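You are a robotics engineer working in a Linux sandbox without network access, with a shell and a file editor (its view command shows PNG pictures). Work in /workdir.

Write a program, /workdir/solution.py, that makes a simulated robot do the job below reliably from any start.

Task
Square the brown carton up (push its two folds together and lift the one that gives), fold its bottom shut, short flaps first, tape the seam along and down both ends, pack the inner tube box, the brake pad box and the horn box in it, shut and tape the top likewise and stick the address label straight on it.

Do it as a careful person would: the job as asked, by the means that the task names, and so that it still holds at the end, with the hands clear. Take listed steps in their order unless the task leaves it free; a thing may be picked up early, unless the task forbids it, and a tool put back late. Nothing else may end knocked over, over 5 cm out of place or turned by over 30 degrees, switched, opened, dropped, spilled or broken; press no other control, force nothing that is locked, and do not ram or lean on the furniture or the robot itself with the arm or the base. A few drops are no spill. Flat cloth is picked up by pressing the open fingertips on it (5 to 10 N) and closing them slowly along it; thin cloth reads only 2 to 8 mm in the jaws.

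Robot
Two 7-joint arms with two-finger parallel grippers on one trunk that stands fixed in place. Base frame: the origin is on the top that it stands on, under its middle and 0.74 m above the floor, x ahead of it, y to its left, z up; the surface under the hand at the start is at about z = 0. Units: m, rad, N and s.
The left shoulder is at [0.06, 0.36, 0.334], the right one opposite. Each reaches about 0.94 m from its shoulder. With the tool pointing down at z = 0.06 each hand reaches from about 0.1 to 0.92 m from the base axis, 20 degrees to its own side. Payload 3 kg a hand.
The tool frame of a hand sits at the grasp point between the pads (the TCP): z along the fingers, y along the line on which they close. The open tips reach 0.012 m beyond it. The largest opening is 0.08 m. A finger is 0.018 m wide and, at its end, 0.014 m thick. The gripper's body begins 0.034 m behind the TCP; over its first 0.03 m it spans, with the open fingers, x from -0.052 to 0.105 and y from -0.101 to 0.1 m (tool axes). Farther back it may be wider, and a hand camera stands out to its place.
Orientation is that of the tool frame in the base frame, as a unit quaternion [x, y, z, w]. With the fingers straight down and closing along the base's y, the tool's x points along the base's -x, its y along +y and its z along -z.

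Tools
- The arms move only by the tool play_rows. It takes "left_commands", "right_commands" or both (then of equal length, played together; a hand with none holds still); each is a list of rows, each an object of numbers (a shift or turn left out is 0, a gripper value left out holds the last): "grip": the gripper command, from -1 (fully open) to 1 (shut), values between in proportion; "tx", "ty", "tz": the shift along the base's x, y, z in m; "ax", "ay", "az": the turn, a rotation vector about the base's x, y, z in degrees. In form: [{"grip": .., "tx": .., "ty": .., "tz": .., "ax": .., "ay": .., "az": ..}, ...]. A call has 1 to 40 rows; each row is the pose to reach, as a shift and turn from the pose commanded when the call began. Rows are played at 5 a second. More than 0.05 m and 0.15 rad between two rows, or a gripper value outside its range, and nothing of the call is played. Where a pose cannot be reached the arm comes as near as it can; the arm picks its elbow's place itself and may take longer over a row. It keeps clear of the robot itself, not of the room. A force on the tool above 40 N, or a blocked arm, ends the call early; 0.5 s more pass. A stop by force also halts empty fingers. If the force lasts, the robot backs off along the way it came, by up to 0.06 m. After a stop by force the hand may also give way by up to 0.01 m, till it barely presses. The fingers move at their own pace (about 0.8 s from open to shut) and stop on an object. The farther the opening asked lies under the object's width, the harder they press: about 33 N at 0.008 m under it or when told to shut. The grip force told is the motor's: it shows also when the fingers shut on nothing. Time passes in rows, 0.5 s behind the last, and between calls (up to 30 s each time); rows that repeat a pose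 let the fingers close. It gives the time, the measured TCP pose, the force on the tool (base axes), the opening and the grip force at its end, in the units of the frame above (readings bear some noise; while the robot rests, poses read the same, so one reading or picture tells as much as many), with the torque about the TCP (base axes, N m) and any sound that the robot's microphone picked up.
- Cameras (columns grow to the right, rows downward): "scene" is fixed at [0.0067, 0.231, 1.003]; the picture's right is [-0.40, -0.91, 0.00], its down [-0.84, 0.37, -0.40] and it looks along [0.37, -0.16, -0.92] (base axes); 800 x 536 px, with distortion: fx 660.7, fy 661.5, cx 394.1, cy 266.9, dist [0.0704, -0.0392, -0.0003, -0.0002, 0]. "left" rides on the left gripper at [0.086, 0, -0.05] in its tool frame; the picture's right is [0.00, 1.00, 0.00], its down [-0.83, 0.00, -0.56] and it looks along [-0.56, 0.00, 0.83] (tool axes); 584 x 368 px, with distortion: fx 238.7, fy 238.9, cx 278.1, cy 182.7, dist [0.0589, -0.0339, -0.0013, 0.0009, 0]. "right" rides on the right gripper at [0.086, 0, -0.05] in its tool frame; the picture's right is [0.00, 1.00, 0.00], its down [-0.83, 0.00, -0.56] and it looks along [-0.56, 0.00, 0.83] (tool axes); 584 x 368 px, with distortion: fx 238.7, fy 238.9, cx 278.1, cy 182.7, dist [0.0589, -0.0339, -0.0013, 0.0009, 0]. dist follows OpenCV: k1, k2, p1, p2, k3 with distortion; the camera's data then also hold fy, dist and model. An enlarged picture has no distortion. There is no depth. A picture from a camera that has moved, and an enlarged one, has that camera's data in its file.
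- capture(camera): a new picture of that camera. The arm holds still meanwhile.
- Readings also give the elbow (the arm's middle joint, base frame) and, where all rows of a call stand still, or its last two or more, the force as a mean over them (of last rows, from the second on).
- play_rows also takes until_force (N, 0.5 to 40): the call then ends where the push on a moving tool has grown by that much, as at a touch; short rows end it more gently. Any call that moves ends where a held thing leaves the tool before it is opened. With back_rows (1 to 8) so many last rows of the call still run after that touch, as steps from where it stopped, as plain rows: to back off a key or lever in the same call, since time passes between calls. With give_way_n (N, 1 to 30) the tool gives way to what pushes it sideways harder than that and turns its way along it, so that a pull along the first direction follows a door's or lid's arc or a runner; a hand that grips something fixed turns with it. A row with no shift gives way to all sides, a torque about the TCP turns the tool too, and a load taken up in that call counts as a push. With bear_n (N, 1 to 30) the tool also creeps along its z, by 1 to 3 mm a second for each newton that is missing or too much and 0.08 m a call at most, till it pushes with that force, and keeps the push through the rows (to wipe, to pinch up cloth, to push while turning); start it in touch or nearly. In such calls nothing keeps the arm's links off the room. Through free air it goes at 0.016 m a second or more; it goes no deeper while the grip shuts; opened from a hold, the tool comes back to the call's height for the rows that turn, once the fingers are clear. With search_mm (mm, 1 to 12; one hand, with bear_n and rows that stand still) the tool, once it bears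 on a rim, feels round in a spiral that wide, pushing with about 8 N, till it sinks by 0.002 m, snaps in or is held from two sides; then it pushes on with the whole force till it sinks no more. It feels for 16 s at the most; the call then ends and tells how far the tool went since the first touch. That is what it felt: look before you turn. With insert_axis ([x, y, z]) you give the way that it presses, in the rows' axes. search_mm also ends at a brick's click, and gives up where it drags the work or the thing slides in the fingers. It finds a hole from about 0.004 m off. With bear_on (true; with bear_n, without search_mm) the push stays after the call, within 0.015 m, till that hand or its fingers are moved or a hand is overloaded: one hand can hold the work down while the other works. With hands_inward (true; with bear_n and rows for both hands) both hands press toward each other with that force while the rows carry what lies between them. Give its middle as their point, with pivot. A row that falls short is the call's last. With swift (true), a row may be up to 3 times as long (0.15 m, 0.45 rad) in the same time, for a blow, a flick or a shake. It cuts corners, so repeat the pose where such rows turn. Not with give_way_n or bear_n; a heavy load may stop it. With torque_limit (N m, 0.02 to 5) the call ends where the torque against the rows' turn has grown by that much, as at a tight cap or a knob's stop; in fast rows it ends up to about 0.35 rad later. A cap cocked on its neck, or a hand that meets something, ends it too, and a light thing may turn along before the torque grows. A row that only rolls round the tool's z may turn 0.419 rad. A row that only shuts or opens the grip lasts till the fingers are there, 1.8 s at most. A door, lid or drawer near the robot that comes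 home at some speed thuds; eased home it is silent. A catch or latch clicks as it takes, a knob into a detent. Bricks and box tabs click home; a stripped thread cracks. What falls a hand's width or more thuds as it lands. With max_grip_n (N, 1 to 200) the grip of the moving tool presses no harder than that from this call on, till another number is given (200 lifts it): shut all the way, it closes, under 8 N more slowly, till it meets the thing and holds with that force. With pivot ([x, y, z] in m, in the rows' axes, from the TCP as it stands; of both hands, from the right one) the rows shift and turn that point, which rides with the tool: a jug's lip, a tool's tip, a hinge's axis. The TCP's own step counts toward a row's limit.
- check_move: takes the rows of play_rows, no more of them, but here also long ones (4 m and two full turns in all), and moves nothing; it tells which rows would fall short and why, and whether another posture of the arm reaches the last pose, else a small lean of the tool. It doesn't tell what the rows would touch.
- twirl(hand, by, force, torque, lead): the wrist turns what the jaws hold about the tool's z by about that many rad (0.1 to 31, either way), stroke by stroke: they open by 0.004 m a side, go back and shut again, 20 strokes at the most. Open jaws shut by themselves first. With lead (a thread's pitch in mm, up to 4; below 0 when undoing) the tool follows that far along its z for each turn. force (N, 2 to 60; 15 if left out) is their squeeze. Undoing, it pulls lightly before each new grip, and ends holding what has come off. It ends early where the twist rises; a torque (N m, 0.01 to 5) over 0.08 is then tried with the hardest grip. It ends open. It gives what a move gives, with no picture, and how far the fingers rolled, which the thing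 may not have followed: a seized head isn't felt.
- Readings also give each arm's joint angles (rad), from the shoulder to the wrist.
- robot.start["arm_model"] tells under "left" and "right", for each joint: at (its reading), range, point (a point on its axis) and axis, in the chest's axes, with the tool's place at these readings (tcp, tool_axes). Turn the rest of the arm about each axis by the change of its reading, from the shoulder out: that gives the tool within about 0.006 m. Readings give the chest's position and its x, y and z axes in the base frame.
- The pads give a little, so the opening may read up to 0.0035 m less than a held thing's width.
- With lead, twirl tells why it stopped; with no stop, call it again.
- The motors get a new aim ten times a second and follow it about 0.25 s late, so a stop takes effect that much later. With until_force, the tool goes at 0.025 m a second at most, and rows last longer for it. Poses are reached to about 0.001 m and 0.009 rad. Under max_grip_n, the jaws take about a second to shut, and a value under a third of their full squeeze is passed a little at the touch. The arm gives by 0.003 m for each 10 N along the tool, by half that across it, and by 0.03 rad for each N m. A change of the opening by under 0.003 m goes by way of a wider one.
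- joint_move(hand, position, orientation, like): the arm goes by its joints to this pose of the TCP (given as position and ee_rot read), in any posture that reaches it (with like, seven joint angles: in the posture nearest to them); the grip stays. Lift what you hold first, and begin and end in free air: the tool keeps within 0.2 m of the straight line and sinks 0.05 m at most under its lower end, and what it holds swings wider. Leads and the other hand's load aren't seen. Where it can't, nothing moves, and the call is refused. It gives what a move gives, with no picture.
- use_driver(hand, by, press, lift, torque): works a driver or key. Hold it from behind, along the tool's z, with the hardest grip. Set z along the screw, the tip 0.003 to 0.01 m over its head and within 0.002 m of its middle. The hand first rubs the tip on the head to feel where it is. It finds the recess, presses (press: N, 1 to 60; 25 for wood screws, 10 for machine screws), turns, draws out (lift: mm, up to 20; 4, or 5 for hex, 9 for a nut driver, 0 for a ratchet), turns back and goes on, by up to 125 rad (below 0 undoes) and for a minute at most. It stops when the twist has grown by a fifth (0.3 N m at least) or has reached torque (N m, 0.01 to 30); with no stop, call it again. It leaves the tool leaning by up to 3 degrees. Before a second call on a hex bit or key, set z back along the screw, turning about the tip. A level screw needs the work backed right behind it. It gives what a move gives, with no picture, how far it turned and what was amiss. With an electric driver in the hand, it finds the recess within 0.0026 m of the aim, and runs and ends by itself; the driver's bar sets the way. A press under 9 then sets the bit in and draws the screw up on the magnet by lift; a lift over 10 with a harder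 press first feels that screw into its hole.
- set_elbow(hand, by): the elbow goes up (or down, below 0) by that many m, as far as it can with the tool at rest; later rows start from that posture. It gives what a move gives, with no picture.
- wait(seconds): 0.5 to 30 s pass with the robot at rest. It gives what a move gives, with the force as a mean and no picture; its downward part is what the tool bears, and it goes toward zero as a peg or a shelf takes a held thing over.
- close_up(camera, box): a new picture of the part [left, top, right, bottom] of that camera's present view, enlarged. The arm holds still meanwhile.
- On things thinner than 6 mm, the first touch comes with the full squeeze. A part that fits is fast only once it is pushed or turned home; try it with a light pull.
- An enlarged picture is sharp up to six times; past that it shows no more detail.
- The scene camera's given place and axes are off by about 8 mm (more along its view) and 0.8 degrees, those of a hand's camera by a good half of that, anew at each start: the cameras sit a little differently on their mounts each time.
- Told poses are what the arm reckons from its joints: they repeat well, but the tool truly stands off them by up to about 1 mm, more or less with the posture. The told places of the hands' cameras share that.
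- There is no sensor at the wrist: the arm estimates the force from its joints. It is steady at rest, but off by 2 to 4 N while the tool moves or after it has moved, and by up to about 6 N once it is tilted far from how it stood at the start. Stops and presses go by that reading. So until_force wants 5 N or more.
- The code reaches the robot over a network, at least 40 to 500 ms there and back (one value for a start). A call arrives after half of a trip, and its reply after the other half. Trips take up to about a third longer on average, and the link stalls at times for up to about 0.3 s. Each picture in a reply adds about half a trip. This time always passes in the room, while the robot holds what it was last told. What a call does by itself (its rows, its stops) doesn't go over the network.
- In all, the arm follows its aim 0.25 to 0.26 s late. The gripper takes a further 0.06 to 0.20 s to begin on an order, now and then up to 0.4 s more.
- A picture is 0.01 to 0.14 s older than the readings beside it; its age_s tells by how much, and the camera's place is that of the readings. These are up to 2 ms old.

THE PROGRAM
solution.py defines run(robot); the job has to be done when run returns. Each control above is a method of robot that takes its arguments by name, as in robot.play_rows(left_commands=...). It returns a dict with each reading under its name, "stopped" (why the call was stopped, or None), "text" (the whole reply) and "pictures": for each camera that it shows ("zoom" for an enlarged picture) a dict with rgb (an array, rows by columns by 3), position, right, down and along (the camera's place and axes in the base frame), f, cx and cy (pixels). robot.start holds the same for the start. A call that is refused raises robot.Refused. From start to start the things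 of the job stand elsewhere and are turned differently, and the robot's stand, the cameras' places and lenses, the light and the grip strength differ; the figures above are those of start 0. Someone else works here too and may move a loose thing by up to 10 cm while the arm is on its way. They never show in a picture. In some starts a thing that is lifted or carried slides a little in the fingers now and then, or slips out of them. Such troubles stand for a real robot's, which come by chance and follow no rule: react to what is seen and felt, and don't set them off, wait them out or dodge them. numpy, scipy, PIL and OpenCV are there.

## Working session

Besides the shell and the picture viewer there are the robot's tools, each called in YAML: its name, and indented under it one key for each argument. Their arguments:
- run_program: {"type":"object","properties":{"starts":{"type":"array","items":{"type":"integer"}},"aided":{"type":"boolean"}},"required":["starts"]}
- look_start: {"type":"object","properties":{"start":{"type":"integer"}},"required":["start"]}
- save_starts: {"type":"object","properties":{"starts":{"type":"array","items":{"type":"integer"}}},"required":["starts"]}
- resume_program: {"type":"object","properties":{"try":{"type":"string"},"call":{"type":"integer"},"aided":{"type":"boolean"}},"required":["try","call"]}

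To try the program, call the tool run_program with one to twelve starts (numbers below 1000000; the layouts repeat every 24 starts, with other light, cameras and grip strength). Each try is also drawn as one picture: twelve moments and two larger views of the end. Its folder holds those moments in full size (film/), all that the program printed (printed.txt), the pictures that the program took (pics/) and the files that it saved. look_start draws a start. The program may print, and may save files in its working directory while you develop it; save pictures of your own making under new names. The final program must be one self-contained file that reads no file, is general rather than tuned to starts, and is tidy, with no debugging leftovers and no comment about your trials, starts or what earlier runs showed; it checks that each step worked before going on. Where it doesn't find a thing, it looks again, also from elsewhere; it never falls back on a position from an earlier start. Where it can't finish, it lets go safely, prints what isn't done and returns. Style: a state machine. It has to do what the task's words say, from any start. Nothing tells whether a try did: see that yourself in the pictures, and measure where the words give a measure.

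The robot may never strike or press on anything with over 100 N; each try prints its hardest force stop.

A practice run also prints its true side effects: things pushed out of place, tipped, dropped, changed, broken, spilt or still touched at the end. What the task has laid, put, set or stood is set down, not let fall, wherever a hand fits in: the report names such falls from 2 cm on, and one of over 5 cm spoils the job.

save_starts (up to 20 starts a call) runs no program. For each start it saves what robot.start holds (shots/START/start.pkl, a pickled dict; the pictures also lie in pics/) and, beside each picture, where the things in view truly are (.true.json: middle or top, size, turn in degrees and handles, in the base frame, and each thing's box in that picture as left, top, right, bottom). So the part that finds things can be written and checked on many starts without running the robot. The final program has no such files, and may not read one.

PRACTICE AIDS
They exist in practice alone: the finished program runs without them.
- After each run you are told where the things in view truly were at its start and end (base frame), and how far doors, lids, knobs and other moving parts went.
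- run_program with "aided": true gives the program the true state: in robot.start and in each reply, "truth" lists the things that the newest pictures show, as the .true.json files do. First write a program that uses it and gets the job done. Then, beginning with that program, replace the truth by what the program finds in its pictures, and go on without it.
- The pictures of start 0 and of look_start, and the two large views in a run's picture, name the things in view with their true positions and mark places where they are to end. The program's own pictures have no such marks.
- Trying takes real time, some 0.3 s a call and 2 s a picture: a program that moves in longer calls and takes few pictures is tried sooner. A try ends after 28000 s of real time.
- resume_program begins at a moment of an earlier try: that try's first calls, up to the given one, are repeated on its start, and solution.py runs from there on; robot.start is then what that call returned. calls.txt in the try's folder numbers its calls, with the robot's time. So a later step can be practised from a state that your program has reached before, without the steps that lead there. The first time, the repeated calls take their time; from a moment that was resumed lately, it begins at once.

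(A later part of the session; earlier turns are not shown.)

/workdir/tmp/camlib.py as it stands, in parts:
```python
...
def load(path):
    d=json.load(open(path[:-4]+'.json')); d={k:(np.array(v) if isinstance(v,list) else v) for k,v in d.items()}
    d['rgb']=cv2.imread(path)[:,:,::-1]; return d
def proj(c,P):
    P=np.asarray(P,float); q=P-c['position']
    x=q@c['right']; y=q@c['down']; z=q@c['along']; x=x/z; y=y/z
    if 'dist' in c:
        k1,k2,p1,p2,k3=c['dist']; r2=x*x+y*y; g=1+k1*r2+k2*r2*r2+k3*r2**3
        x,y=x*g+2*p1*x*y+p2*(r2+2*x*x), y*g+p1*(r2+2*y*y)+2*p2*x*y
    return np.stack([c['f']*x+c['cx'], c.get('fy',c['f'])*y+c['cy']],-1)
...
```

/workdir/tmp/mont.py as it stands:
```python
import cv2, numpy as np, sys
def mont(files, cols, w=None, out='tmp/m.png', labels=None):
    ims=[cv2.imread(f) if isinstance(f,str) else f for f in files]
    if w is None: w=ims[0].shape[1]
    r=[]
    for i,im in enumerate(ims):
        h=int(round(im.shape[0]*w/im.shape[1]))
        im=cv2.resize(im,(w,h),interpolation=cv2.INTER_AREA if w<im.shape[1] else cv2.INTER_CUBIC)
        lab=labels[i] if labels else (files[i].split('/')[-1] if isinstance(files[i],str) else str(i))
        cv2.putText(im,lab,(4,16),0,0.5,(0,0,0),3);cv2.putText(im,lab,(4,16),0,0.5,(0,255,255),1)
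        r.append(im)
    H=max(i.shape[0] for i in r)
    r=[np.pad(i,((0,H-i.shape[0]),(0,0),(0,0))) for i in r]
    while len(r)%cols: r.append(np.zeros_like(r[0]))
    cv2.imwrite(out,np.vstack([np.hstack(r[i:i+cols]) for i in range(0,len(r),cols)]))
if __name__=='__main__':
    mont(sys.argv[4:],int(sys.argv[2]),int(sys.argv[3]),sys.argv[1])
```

View /workdir/tmp/a.png

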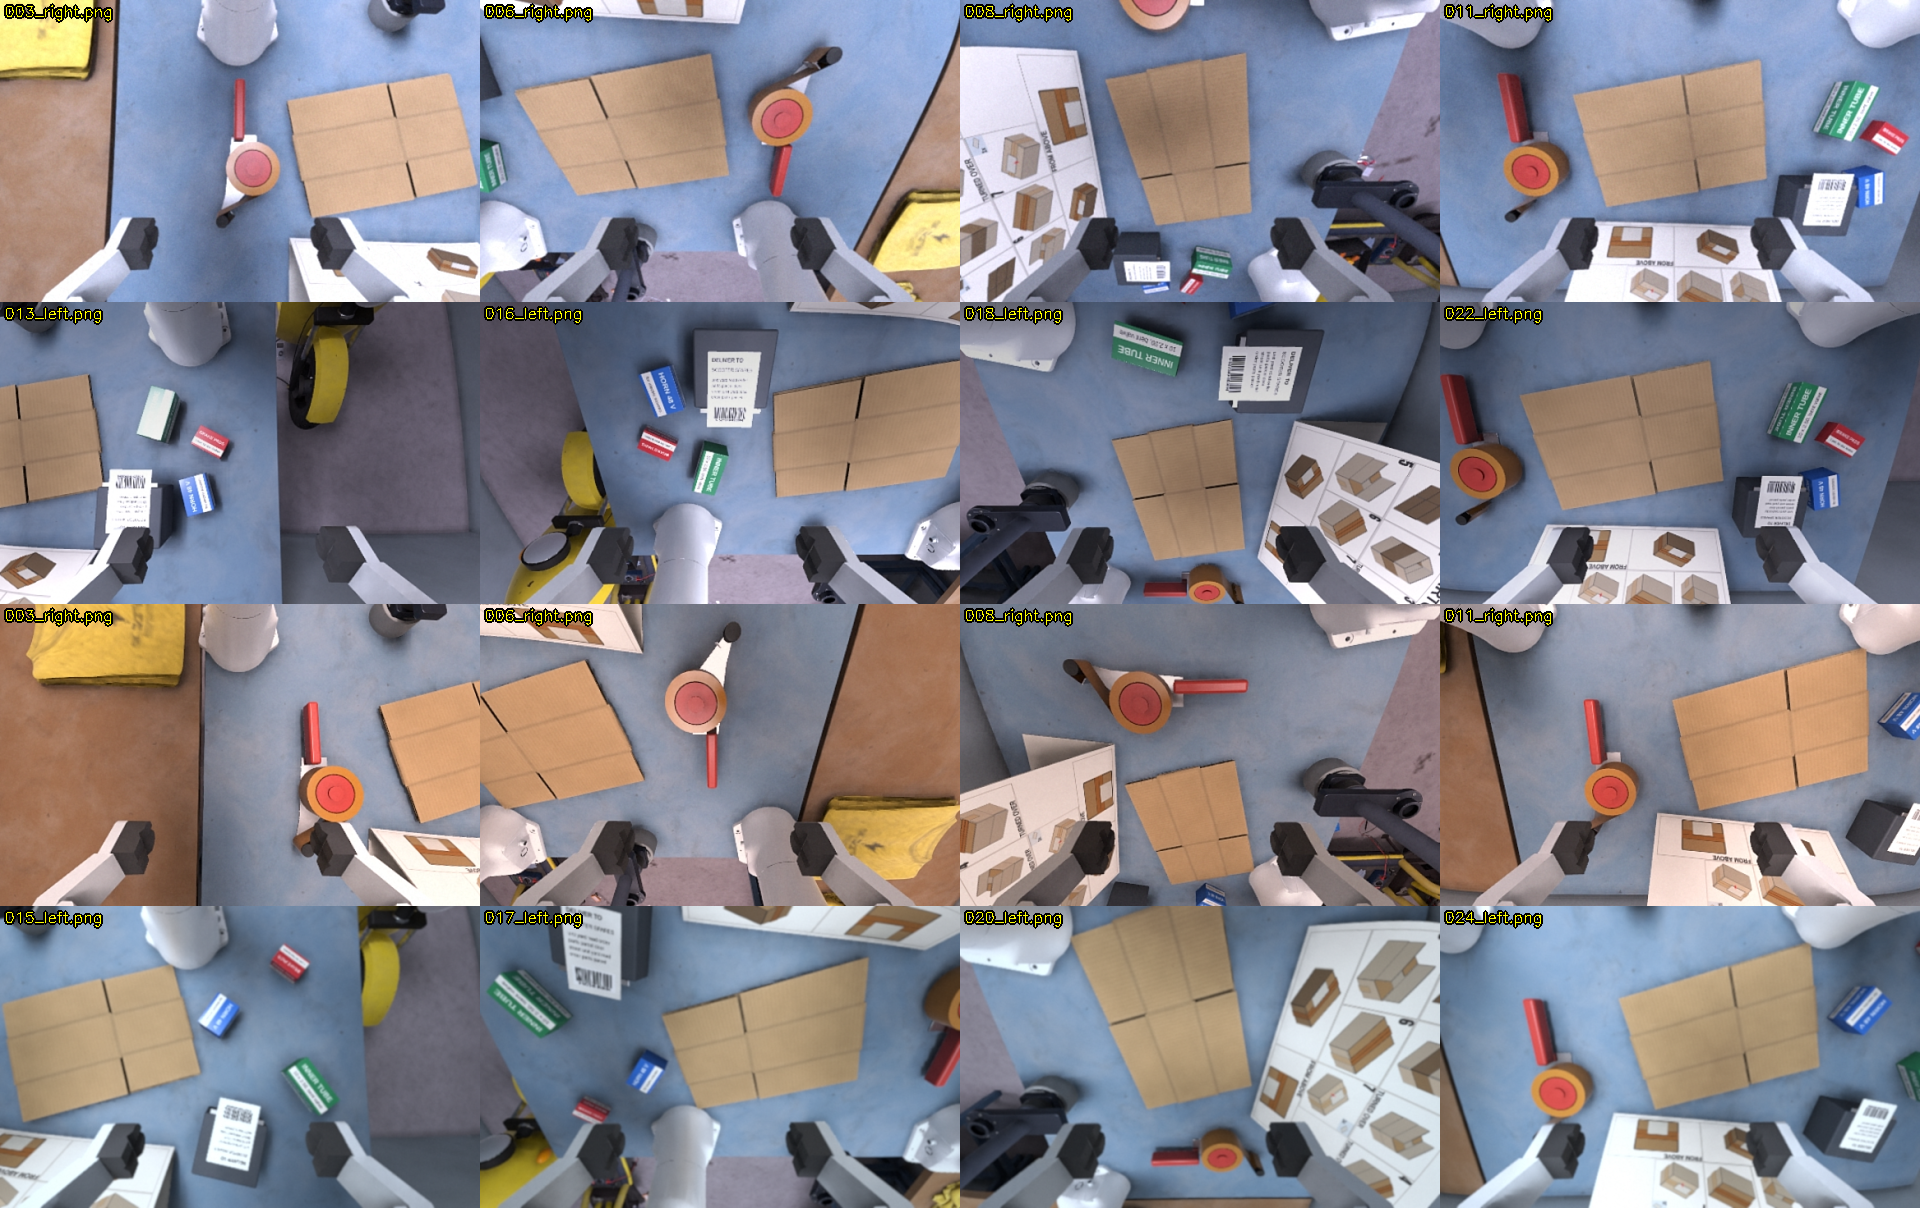

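```bash
cd /workdir; cat runs/041_start0/pics/003_right.json | tr -d ' \n' | cut -c1-700; echo; cat tmp/camlib.py; cat dev/mech.py
```

```text
{"position":[0.3691,-0.3809,0.4488],"right":[0.0032,1.0,0.0013],"down":[0.9962,-0.0031,-0.0875],"along":[-0.0875,0.0015,-0.9962],"f":238.7,"cx":278.1,"cy":182.7,"fy":238.9,"dist":[0.0589,-0.0339,-0.0013,0.0009,0],"model":"radial","age_s":0.048}

import numpy as np, cv2, json
def load(path):
    d=json.load(open(path[:-4]+'.json')); d={k:(np.array(v) if isinstance(v,list) else v) for k,v in d.items()}
    d['rgb']=cv2.imread(path)[:,:,::-1]; return d
def proj(c,P):
    P=np.asarray(P,float); q=P-c['position']
    x=q@c['right']; y=q@c['down']; z=q@c['along']; x=x/z; y=y/z
    if 'dist' in c:
        k1,k2,p1,p2,k3=c['dist']; r2=x*x+y*y; g=1+k1*r2+k2*r2*r2+k3*r2**3
        x,y=x*g+2*p1*x*y+p2*(r2+2*x*x), y*g+p1*(r2+2*y*y)+2*p2*x*y
    return np.stack([c['f']*x+c['cx'], c.get('fy',c['f'])*y+c['cy']],-1)
def ray(c,uv):
    uv=np.asarray(uv,float)
    x=(uv[...,0]-c['cx'])/c['f']; y=(uv[...,1]-c['cy'])/c.get('fy',c['f'])
    if 'dist' in c:
        k1,k2,p1,p2,k3=c['dist']; x0,y0=x,y
        for _ in range(10):
            r2=x*x+y*y; g=1+k1*r2+k2*r2*r2+k3*r2**3
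            x,y=(x0-2*p1*x*y-p2*(r2+2*x*x))/g,(y0-p1*(r2+2*y*y)-2*p2*x*y)/g
    return x[...,None]*c['right']+y[...,None]*c['down']+c['along']
def onz(c,uv,z):
    d=ray(c,uv); t=(z-c['position'][2])/d[...,2]; return c['position']+d*t[...,None]
def rect(c,o,ex,ey,xr,yr,res,grid=0.01):
    xs=np.arange(xr[0],xr[1],res); ys=np.arange(yr[1],yr[0],-res)
    P=np.asarray(o)+xs[None,:,None]*np.asarray(ex)+ys[:,None,None]*np.asarray(ey)
    uv=proj(c,P).astype(np.float32)
    im=cv2.remap(np.ascontiguousarray(c['rgb'][:,:,::-1]),uv[...,0],uv[...,1],cv2.INTER_CUBIC)
    if grid:
        for x in np.arange(np.ceil(xr[0]/grid),xr[1]/grid):
            for y in np.arange(np.ceil(yr[0]/grid),yr[1]/grid):
                cv2.circle(im,(int(round((x*grid-xr[0])/res)),int(round((yr[1]-y*grid)/res))),2 if x%5==0 and y%5==0 else 0,(0,255,0),-1)
            if x%2==0: cv2.putText(im,'%d'%round(x*grid*1000),(int((x*grid-xr[0])/res)-8,10),0,0.33,(0,255,255))
        for y in np.arange(np.ceil(yr[0]/grid),yr[1]/grid):
            if y%2==0: cv2.putText(im,'%d'%round(y*grid*1000),(0,int((yr[1]-y*grid)/res)+3),0,0.33,(0,255,255))
    return im
def tri(obs):
    A=np.zeros((3,3));b=np.zeros(3)
    for c,uv in obs:
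        d=ray(c,uv); d=d/np.linalg.norm(d); M=np.eye(3)-np.outer(d,d); A+=M; b+=M@c['position']
    return np.linalg.solve(A,b)


# The carton: half its outer length, height and width, its flaps' length, and how far out and up they are hinged.
HALF = vec(0.119, 0.053, 0.084)
FLAP = 0.0815
HINGE = {"short": (0.117, 0.047), "long": (0.082, 0.051)}


def leaning(tip, out, tilt, camera=1, grip=SHUT):
    """Fingers that lean by tilt toward out, their inner edge at tip; the camera is on the outer side or (-1) the inner."""
    R = tool(-Z * math.cos(tilt) - out * math.sin(tilt), camera * (out * math.cos(tilt) - Z * math.sin(tilt)))
    return Pose(tip - R @ vec(-0.009 * camera, 0, 0.012), R, grip)


class Carton:
    """The squared carton: its middle and its axes (along, toward its top, across)."""

    def __init__(self, p, R, shut=False):
        self.p, self.R, self.shut = np.array(p, float), np.array(R, float), shut

    def body(self):
        below = HALF[1] if self.shut else 0.0510 + FLAP
        above = 0.0510 + FLAP
        return Block(self.p + self.R[:, 1] * (above - below) / 2, self.R, (2 * HALF[0], above + below, 2 * HALF[2]))

    def standing(self, xy, R, lift=0.0):
        """The carton turned to R, with its lowest corner this high over the table."""
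        moved = Carton((*xy, 0), R, self.shut)
        block = moved.body()
        moved.p[2] = lift + np.abs(R[2]) @ block.size / 2 - block.p[2]
        return moved

    def at(self, local):
        return self.p + self.R @ local

    def rolled(self, way, angle):
        """The carton tipped by angle degrees toward way, over its lowest edge on that side."""
        block = self.body()
        edge = block.p * (1, 1, 0) + way * (np.abs(way @ block.R) @ block.size / 2)
        R = turn(np.cross(Z, way), rad(angle))
        return Carton(edge + R @ (self.p - edge), R @ self.R, self.shut)

    def between(self, goal, count, lift):
        """Stages from here to goal, both included, with the lowest corner this high over the table."""
        spin = rotvec(goal.R @ self.R.T)
        return [self.standing((self.p + (goal.p - self.p) * t)[:2], Rot.from_rotvec(spin * t).as_matrix() @ self.R, lift)
                for t in np.linspace(0, 1, count)]


class Packer(Mover):
    def carry_plan(self, start, goal, lean, tilt, reach):
        """Paths of both hands that clamp the end walls and give the carton a quarter turn.

        The hands turn only a part of the way; it rolls through the rest on the table, between the fingertips.
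        """
        point = (start.R[2] + goal.R[2]) * (0, *reach)
        back = -goal.R @ start.R[2]
        landing = [goal.rolled(back, angle) for angle in (25, 17, 8, 0)]
        air = start.between(landing[0], 5, 0.015)
        up = start.R.T @ turn(np.cross(Z, start.R @ goal.R[2]), rad(lean)) @ Z
        plan = {}
        for hand in HANDS:
            out = X * np.sign(start.R[1, 0] * SHOULDER[hand][1])
            R = tool(-out * math.cos(rad(tilt)) - up * math.sin(rad(tilt)), -up)
            poses = []
            for stage, turned in zip([start] + air + landing, [start] + air + landing[:1] * 4):
                axes = turned.R @ R
                poses.append(Pose(stage.at(point + (HALF[0] - 0.003) * out) - axes @ vec(-0.009, 0, 0.012), axes, SHUT))
            first, last = poses[0].moved(start.R @ out * 0.02, SHUT), poses[-1].moved(goal.R @ out * 0.015, SHUT)
            plan[hand] = [first.moved(0.06 * Z, SHUT), first] + poses + [last, last.moved(0.06 * Z, SHUT)]
        return plan

    def carry(self, goals, leans):
        start = self.carton
        options = [(goal, self.carry_plan(start, goal, lean, tilt, (h, 0.05)))
                   for goal in goals for lean in leans for tilt in (70, 80) for h in (0.025, 0.015)]
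        for hand in HANDS:
            self.grip(hand, SHUT)
        del self.blocks["carton"]
        plans = [plan for _, plan in options]
        room, plan, tracks = self.choose(plans, tries=20, enough=0.024)
        why(self, room, plans.index(plan), plan, tracks)
        self.blocks["carton"] = start.body()
        self.enter(plan, tracks)
        part = lambda a, b: {h: w[a:b] for h, w in plan.items()}
        self.move(**part(1, 2), hold=2); cstate(self, 'near')
        self.move(**part(2, 3), step=0.006, hold=3); cstate(self, 'clamp')
        self.move(**part(3, 4), step=0.01, hold=2); cstate(self, 'lift')
        self.move(**part(4, -6), step=0.02, spin=0.08, hold=2); cstate(self, 'turned'); snap(self)
        self.move(**part(-6, -5), step=0.006, hold=2); cstate(self, 'down')
        self.move(**part(-5, -2), step=0.008, hold=2); cstate(self, 'rolled')
        self.move(**part(-2, -1), step=0.006); cstate(self, 'off')
        self.move(**part(-1, None))
        self.carton = options[plans.index(plan)][0]
        self.blocks["carton"] = self.carton.body()

    def tip_plan(self, hand, goal, lean, along, camera):
        """The path of a hand that takes the upper long flap between its fingers and tips the carton upright."""
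        start = self.carton
        up = np.round(start.R[2])
        point = vec(along, HINGE["long"][1] + FLAP - 0.018, 0) + HINGE["long"][0] * up
        R = tool(-Y, camera * X)
        slack = 90 - lean
        rolling = [start.rolled(-start.R[:, 1], slack * t) for t in np.linspace(0, 1, 5)]
        axes = rolling[-1].R @ R
        first = Pose(start.at(point), axes, gap(0.06))
        poses = [first.moved(0.04 * start.R[:, 1] + 0.05 * Z, gap(0.06)), first.moved(0.04 * start.R[:, 1], gap(0.06)), first]
        poses += [Pose(stage.at(point), axes, gap(0.01 + 0.036 * math.sin(rad(slack * (1 - k / 4)))))
                  for k, stage in enumerate(rolling)]
        poses += [Pose(stage.at(point), stage.R @ R, SHUT) for stage in rolling[-1].between(goal, 5, 0.0)]
        return {hand: poses + [poses[-1].moved(0, gap(0.03)), poses[-1].moved(0.07 * Z, gap(0.03))]}
```

```bash
cd /workdir; cat dev/dbg.py | sed -n 1,108p; cat tmp/lay.py | head -20
```

```text
np.set_printoptions(precision=3, suppress=True, linewidth=200)
def show(a, tag='', hands=HANDS, st=None):
    r=a.reply
    s='[%s] t=%.1f'%(tag,r['clock'])
    for h in hands:
        s+=' | %s p=%s err=%s f=%s w=%.4f'%(h[0],np.array(r[h+'_position']),np.round((np.array(r[h+'_position'])-a.aim[h].p)*1000,1),r[h+'_wrist_force'],r[h+'_width'])
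    if r['stopped']: s+=' STOP:'+str(r['stopped'])
    print(s)
def truth(r):
    return {t['name']:t for t in r.get('truth',[])}
def ctruth(r,tag=''):
    T=truth(r); s=tag
    for n,t in T.items():
        if n=='brown carton': s+=' C%s yaw%s tilt%s sz%s'%(t['centre'],t['yaw'],t['tilt'],t['size'])
        elif n.startswith('brown carton') and 'now' in t: s+=' '+''.join(w[0] if w!='bottom' else 'B' for w in n.split()[2:])+'=%d'%t['now']
    print(s)
def snap(a,tag='',cam='scene'):
    r=a.robot.capture(camera=cam); ctruth(r,tag); return r
def gun_axes(u,phi):
    h=u*math.cos(phi)+Z*math.sin(phi); gz=np.cross(Z,u); gx=-h
    return np.column_stack([gx,np.cross(gz,gx),gz])
def grip_in_gun(x=-0.19,beta=0,flip=1):
    z=vec(math.sin(beta),0,-math.cos(beta)); return Pose([x,0.0335,0],tool(z,flip*X))
def on(G,o,g): return Pose(o+G@g.p,G@g.R)
def gtruth(a,tag,g,hand='right'):
    t=truth(a.reply).get('red tape gun'); P=a.pose(hand); G=P.R@g.R.T; o=P.p-G@g.p
    s='%s t=%.0f F=%s M=%s w=%.4f gf=%.0f'%(tag,a.reply['clock'],a.reply[hand+'_wrist_force'],a.reply[hand+'_moment'],a.width(hand),a.reply[hand+'_grip_force'])
    if t: s+=' off(gun mm)=%s'%np.round(G.T@(vec(*t['centre'])-o-G@vec(-0.1415,0.0505,0))*1e3)
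    print(s,a.reply['stopped'] or '')
SCENE={}
def zoom_at(a,cam,P,size):
    if cam=='scene':
        if not SCENE: SCENE.update(a.robot.start.get('pictures',{}).get(cam) or a.robot.capture(camera=cam)['pictures'][cam])
        pic=SCENE; H,W=pic['rgb'].shape[:2]
    else:
        h=a.pose(cam); R=h.R@CAM_AXES; pic=dict(position=h.p+h.R@CAM_AT,right=R[:,0],down=R[:,1],along=R[:,2],f=238.7,cx=280,cy=183); W,H=584,368
    d=np.asarray(P)-pic['position']; z=d@pic['along']; u=pic['f']*(d@pic['right'])/z+pic['cx']; v=pic['f']*(d@pic['down'])/z+pic['cy']
    w=pic['f']*size/z/2; h=w*H/W
    if z<0.02 or not (0<u<W and 0<v<H): return a.robot.capture(camera=cam)
    return a.robot.close_up(camera=cam,box=[int(max(0,u-w)),int(max(0,v-h)),int(min(W,u+w)),int(min(H,v+h))])
def blocks_from_truth(a):
    for n,t in truth(a.reply).items():
        if 'size' not in t or 'centre' not in t or n.startswith('brown') or n.startswith('address'): continue
        R=turn(Z,rad(t['yaw'])); c=vec(*t['centre'])
        if n=='carton leaflet':
            a.blocks['leaflet']=Block(vec(c[0],c[1],0)+R@vec(0,0.03,0.102),R@turn(X,rad(58.7)),[0.43,0.31,0.1])
        else: a.blocks[{'red tape gun':'gun','label feeder':'feeder'}.get(n,n)]=Block(c,R,t['size'])
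GUN_BALLS=[(0,0,0,0.03),(-0.04,0.025,0,0.035),(-0.103,0.06,0,0.06)]+[(x,0.0335,0,0.022) for x in (-0.22,-0.25,-0.28)]
def gun_load(g):
    return [tuple(g.R.T@(vec(*b[:3])-g.p))+(b[3],) for b in GUN_BALLS]
def why(a,total,index,plan,tracks,touching=()):
    s='approach #%d %.0f apart %.0f'%(index,1e3*total,1e3*hands_apart(plan))+(' arms %.0f'%(1e3*arms_apart(tracks['left'],tracks['right'],a.load).min()) if len(plan)>1 else '')
    for hand,Q in tracks.items():
        room=clearances(hand,Q,a.blocks,a.others(hand) if len(plan)==1 else None,a.load[hand])
        k=sorted(room,key=lambda n:room[n].min())[:2]; hr=hand_room(dense(plan)[hand],a.blocks,touching); h=min(hr,key=hr.get)
        s+=' |%s '%hand[0]+' '.join('%s %.0f@%d/%d'%(n,1e3*room[n].min(),room[n].argmin(),len(Q)) for n in k)+' %s %.0f'%(h,1e3*hr[h])
    print(s)
import pickle as _pk, traceback as _tb
class Logged:
    def __init__(s,robot): s._r=robot; s.start=robot.start; s.Refused=robot.Refused; s.log=[('start',{},{k:v for k,v in robot.start.items() if k!='pictures'})]
    def __getattr__(s,n):
        def call(**k):
            r=getattr(s._r,n)(**k); s.log.append((n,k,{q:v for q,v in r.items() if q!='pictures'})); return r
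        return call
def run(robot):
    L=Logged(robot)
    try: main(L)
    except Exception as e:
        f=_tb.extract_tb(e.__traceback__); print('CRASH',repr(e),[(x.name,x.lineno) for x in f[1:]])
    finally:
        if not hasattr(robot,'dry_') or robot.dry_ is not True: _pk.dump(L.log,open('log.pkl','wb'))
def views(target,eyes,rolls=(0,-40,40,-80,80,180)):
    out=[]
    for e in eyes:
        d=unit(np.subtract(target,e)); r=np.cross(d,Z) if abs(d[2])<0.99 else -Y
        out+=[[view_pose(e,target,turn(d,rad(k))@r)] for k in rolls]
    return out
def true_carton(a,cams=('scene',)):
    """box-frame fit: returns (front-wall centre, axes[e1,e2,n], alpha, dict)"""
    T={}
    for c in cams: T.update(truth(a.robot.capture(camera=c)))
    return fit_carton(T)
def fit_carton(T):
    T={n[13:]:t for n,t in T.items() if n.startswith('brown carton')}
    al=[T[n]['now'] if n!='back wall' else 180-T[n]['now'] for n in ('left wall','right wall','back wall') if n in T]
    al=rad(al[0]) if al else rad(90); d=vec(math.cos(al),0,math.sin(al)); o=vec(-d[2],0,d[0])
    W={'front':vec(0,0,0),'left':vec(-.115,0,.002)+.08*d+.002*o,'right':vec(.115,0,.002)+.08*d-.002*o,'back':vec(0,0,.004)+.16*d}
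    A,B=[],[]
    for w,p in W.items():
        n='' if w=='front' else w+' wall'
        if n in T: A.append(p); B.append(T[n]['centre'])
        for e,s in (('top',1),('bottom',-1)):
            n='%s %s flap'%(w,e)
            if n in T: A.append(p+Y*s*(.051 if w in ('front','back') else .047)); B.append(T[n]['pivot'])
    A,B=np.array(A),np.array(B)
    if len(A)<3 or np.linalg.matrix_rank(A-A.mean(0),1e-3)<2:
        t=T['']; return vec(*t['centre']),turn(Z,rad(t['yaw'])),al,T
    R=Rot.align_vectors(B-B.mean(0),A-A.mean(0))[0].as_matrix()
    return B.mean(0)-R@A.mean(0),R,al,T
def cstate(a,tag,hands=HANDS):
    T=truth(a.reply); s='%s t=%.0f'%(tag,a.reply['clock'])
    for h in hands: s+=' F%s=%s'%(h[0],np.round(a.force(h)).astype(int))
    try:
        p,R,al,T=fit_carton(T); c=p+R@vec(0.08*math.cos(al),0,0.002+.08*math.sin(al)); k=np.abs(R[2]).argmax(); s+=' c=%s yaw%.1f up%s%d:%.0f al=%.0f '%(np.round(1e3*c).astype(int),math.degrees(math.atan2(R[1,0],R[0,0])),'+-'[int(R[2,k]<0)],k,math.degrees(math.acos(min(1,abs(R[2,k])))),math.degrees(al))
        s+=' '.join('%s%s=%.0f'%(n[0],n.split()[1][0].upper(),t['now']) for n,t in sorted(T.items()) if 'flap' in n and abs(t['now'])>1.5)
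    except Exception as e: s+=' ?'
    print(s.replace('  ',' '),(a.reply['stopped'] or '')[:60])
import json,glob,numpy as np,cv2
from PIL import Image
def things(n):
    T={}
    for f in glob.glob('/workdir/shots/%d/pics/*.true.json'%n):
        for t in json.load(open(f))['things']: T[t['name']]=t
    return T
if __name__=='__main__':
  ims=[]
  for n in range(24):
    T=things(n); im=np.full((200,330,3),255,np.uint8)
    P=lambda p:(int(165-p[1]*240),int(180-p[0]*240))
    def rect(c,yaw,sz,col):
        R=np.array([[np.cos(yaw),-np.sin(yaw)],[np.sin(yaw),np.cos(yaw)]])
        cv2.polylines(im,[np.array([P(np.array(c[:2])+R@(np.array(k)*sz[:2]/2)) for k in ((1,1),(1,-1),(-1,-1),(-1,1))])],True,col,1,cv2.LINE_AA)
    for k,t in T.items():
        col={'inner tube box':(0,160,0),'brake pad box':(255,0,0),'horn box':(0,0,255),'label feeder':(0,0,0),'address label':(128,128,128),'red tape gun':(255,0,255)}.get(k)
        y=np.radians(t.get('yaw',0))
        if col: rect(t['centre'],y,np.array(t['size']),col)
        if k=='brown carton': rect(np.array(t['centre'][:2])+.08*np.array([np.cos(y),np.sin(y)]),y,np.array([.39,.26]),(200,130,50))
```

```bash
cd /workdir; cat > tmp/v0.py <<'E'
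import sys,glob,pickle,numpy as np,cv2
sys.path.insert(0,'tmp'); from camlib import *
np.set_printoptions(precision=2,suppress=True,linewidth=200)
def rz(d): a=np.radians(d); return np.array([[np.cos(a),-np.sin(a),0],[np.sin(a),np.cos(a),0],[0,0,1]])
def survey(n,run='041'):
    d='runs/%s_start%d'%(run,n); log=pickle.load(open(d+'/log.pkl','rb')); T={}
    for _,_,r in log:
        for t in r.get('truth',[]): T[t['name']]=t
    V=[]
    for f in sorted(glob.glob(d+'/pics/*.png')):
        if '000_' in f: continue
        c=load(f); c['hand']=f.split('_')[-1][:-4]; V.append(c)
    return V,T
if __name__=='__main__':
  S={}
  for n in range(12):
    V,T=survey(n)
    for h in ('left','right'):
        def samp(P):
            out=[]
            for c in V:
                if c['hand']!=h: continue
                uv=proj(c,P); ok=(uv[:,0]>2)&(uv[:,0]<580)&(uv[:,1]>2)&(uv[:,1]<250); uv=uv[ok].round().astype(int)
                im=np.log(cv2.blur(c['rgb'].astype(np.float32),(3,3))+4)
                out.append(im[uv[:,1],uv[:,0]])
            p=np.concatenate(out); return np.c_[p[:,0]-p[:,1],p[:,2]-p[:,1],p[:,1]]
        g=np.random.default_rng(0)
        tb=samp(np.c_[g.uniform(.12,.5,3000),g.uniform(-.35,.5,3000),np.zeros(3000)]); k=tb[:,0]<np.percentile(tb[:,0],50); tab=np.median(tb[k],0)
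        S.setdefault('table abs',[]).append(tab)
        def top(name,off,size,z):
            t=T[name]; P=np.array(t['centre'])*[1,1,0]+(np.c_[g.uniform(-.5,.5,(300,2))*size+off,np.full(300,z)])@rz(t['yaw']).T; s=samp(P); return s-tab
        for key,a in dict(brown=('brown carton',(.08,0),(.36,.24),.008),green=('inner tube box',(0,.012),(.09,.015),.05),red=('brake pad box',(0,.012),(.06,.012),.03),blue=('horn box',(0,.012),(.06,.015),.045),label=('address label',(0,0),(.06,.1),.075),feeder=('label feeder',(.05,.0),(.012,.1),.075),hub=('red tape gun',(.0385,.0095),(.04,.04),.054),handle=('red tape gun',(-.09,-.017),(.1,.01),.04),roll=('red tape gun',(.0385,.0545),(.02,.006),.054),leaf=('carton leaflet',(0,-.06),(.4,.01),.045)).items():
            s=top(*a)
            if len(s): S.setdefault(key,[]).append(np.median(s,0))
  for k,v in S.items():
    v=np.array(v); print('%-10s'%k,len(v),'med',np.median(v,0),'lo',v.min(0),'hi',v.max(0))
E
python3 tmp/v0.py; python3 tmp/mont.py tmp/a.png 4 480 $(for n in 1 2 3 4 5 6 7 8 9 11; do ls runs/041_start$n/pics/*_right.png | grep -v 000_ | sed -n 2p;  ls runs/041_start$n/pics/*_left.png | grep -v 000_ | sed -n 1p; done | head -16)
```

```text
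table abs  24 med [-0.13  0.2   4.92] lo [-0.25  0.11  4.76] hi [-0.04  0.28  5.01]
brown      24 med [ 0.33 -0.41  0.1 ] lo [ 0.31 -0.43  0.03] hi [ 0.35 -0.4   0.16]
green      24 med [-0.2  -0.33  0.28] lo [-0.54 -0.42  0.05] hi [ 0.33 -0.27  0.48]
red        24 med [ 0.83 -0.07 -0.29] lo [ 0.04 -0.42 -0.83] hi [1.22 0.02 0.29]
blue       24 med [-0.18  0.21  0.12] lo [-0.4 -0.4 -0.2] hi [0.32 0.41 0.4 ]
label      22 med [ 0.14 -0.17  0.55] lo [ 0.   -0.39  0.1 ] hi [ 0.32 -0.    0.63]
feeder     19 med [ 0.08 -0.03 -0.34] lo [ 0.01 -0.42 -0.76] hi [ 0.33 -0.01  0.18]
hub        24 med [ 1.04 -0.18 -0.51] lo [ 0.26 -0.34 -0.74] hi [ 1.15 -0.13  0.1 ]
handle     23 med [ 0.96 -0.15 -0.56] lo [ 0.33 -0.39 -1.31] hi [ 1.18 -0.14  0.06]
roll       24 med [ 0.5  -0.65  0.01] lo [ 0.03 -0.82 -0.08] hi [ 0.54 -0.01  0.12]
leaf       24 med [ 0.17 -0.18  0.23] lo [ 0.02 -0.35 -0.25] hi [ 0.32 -0.02  0.45]
```

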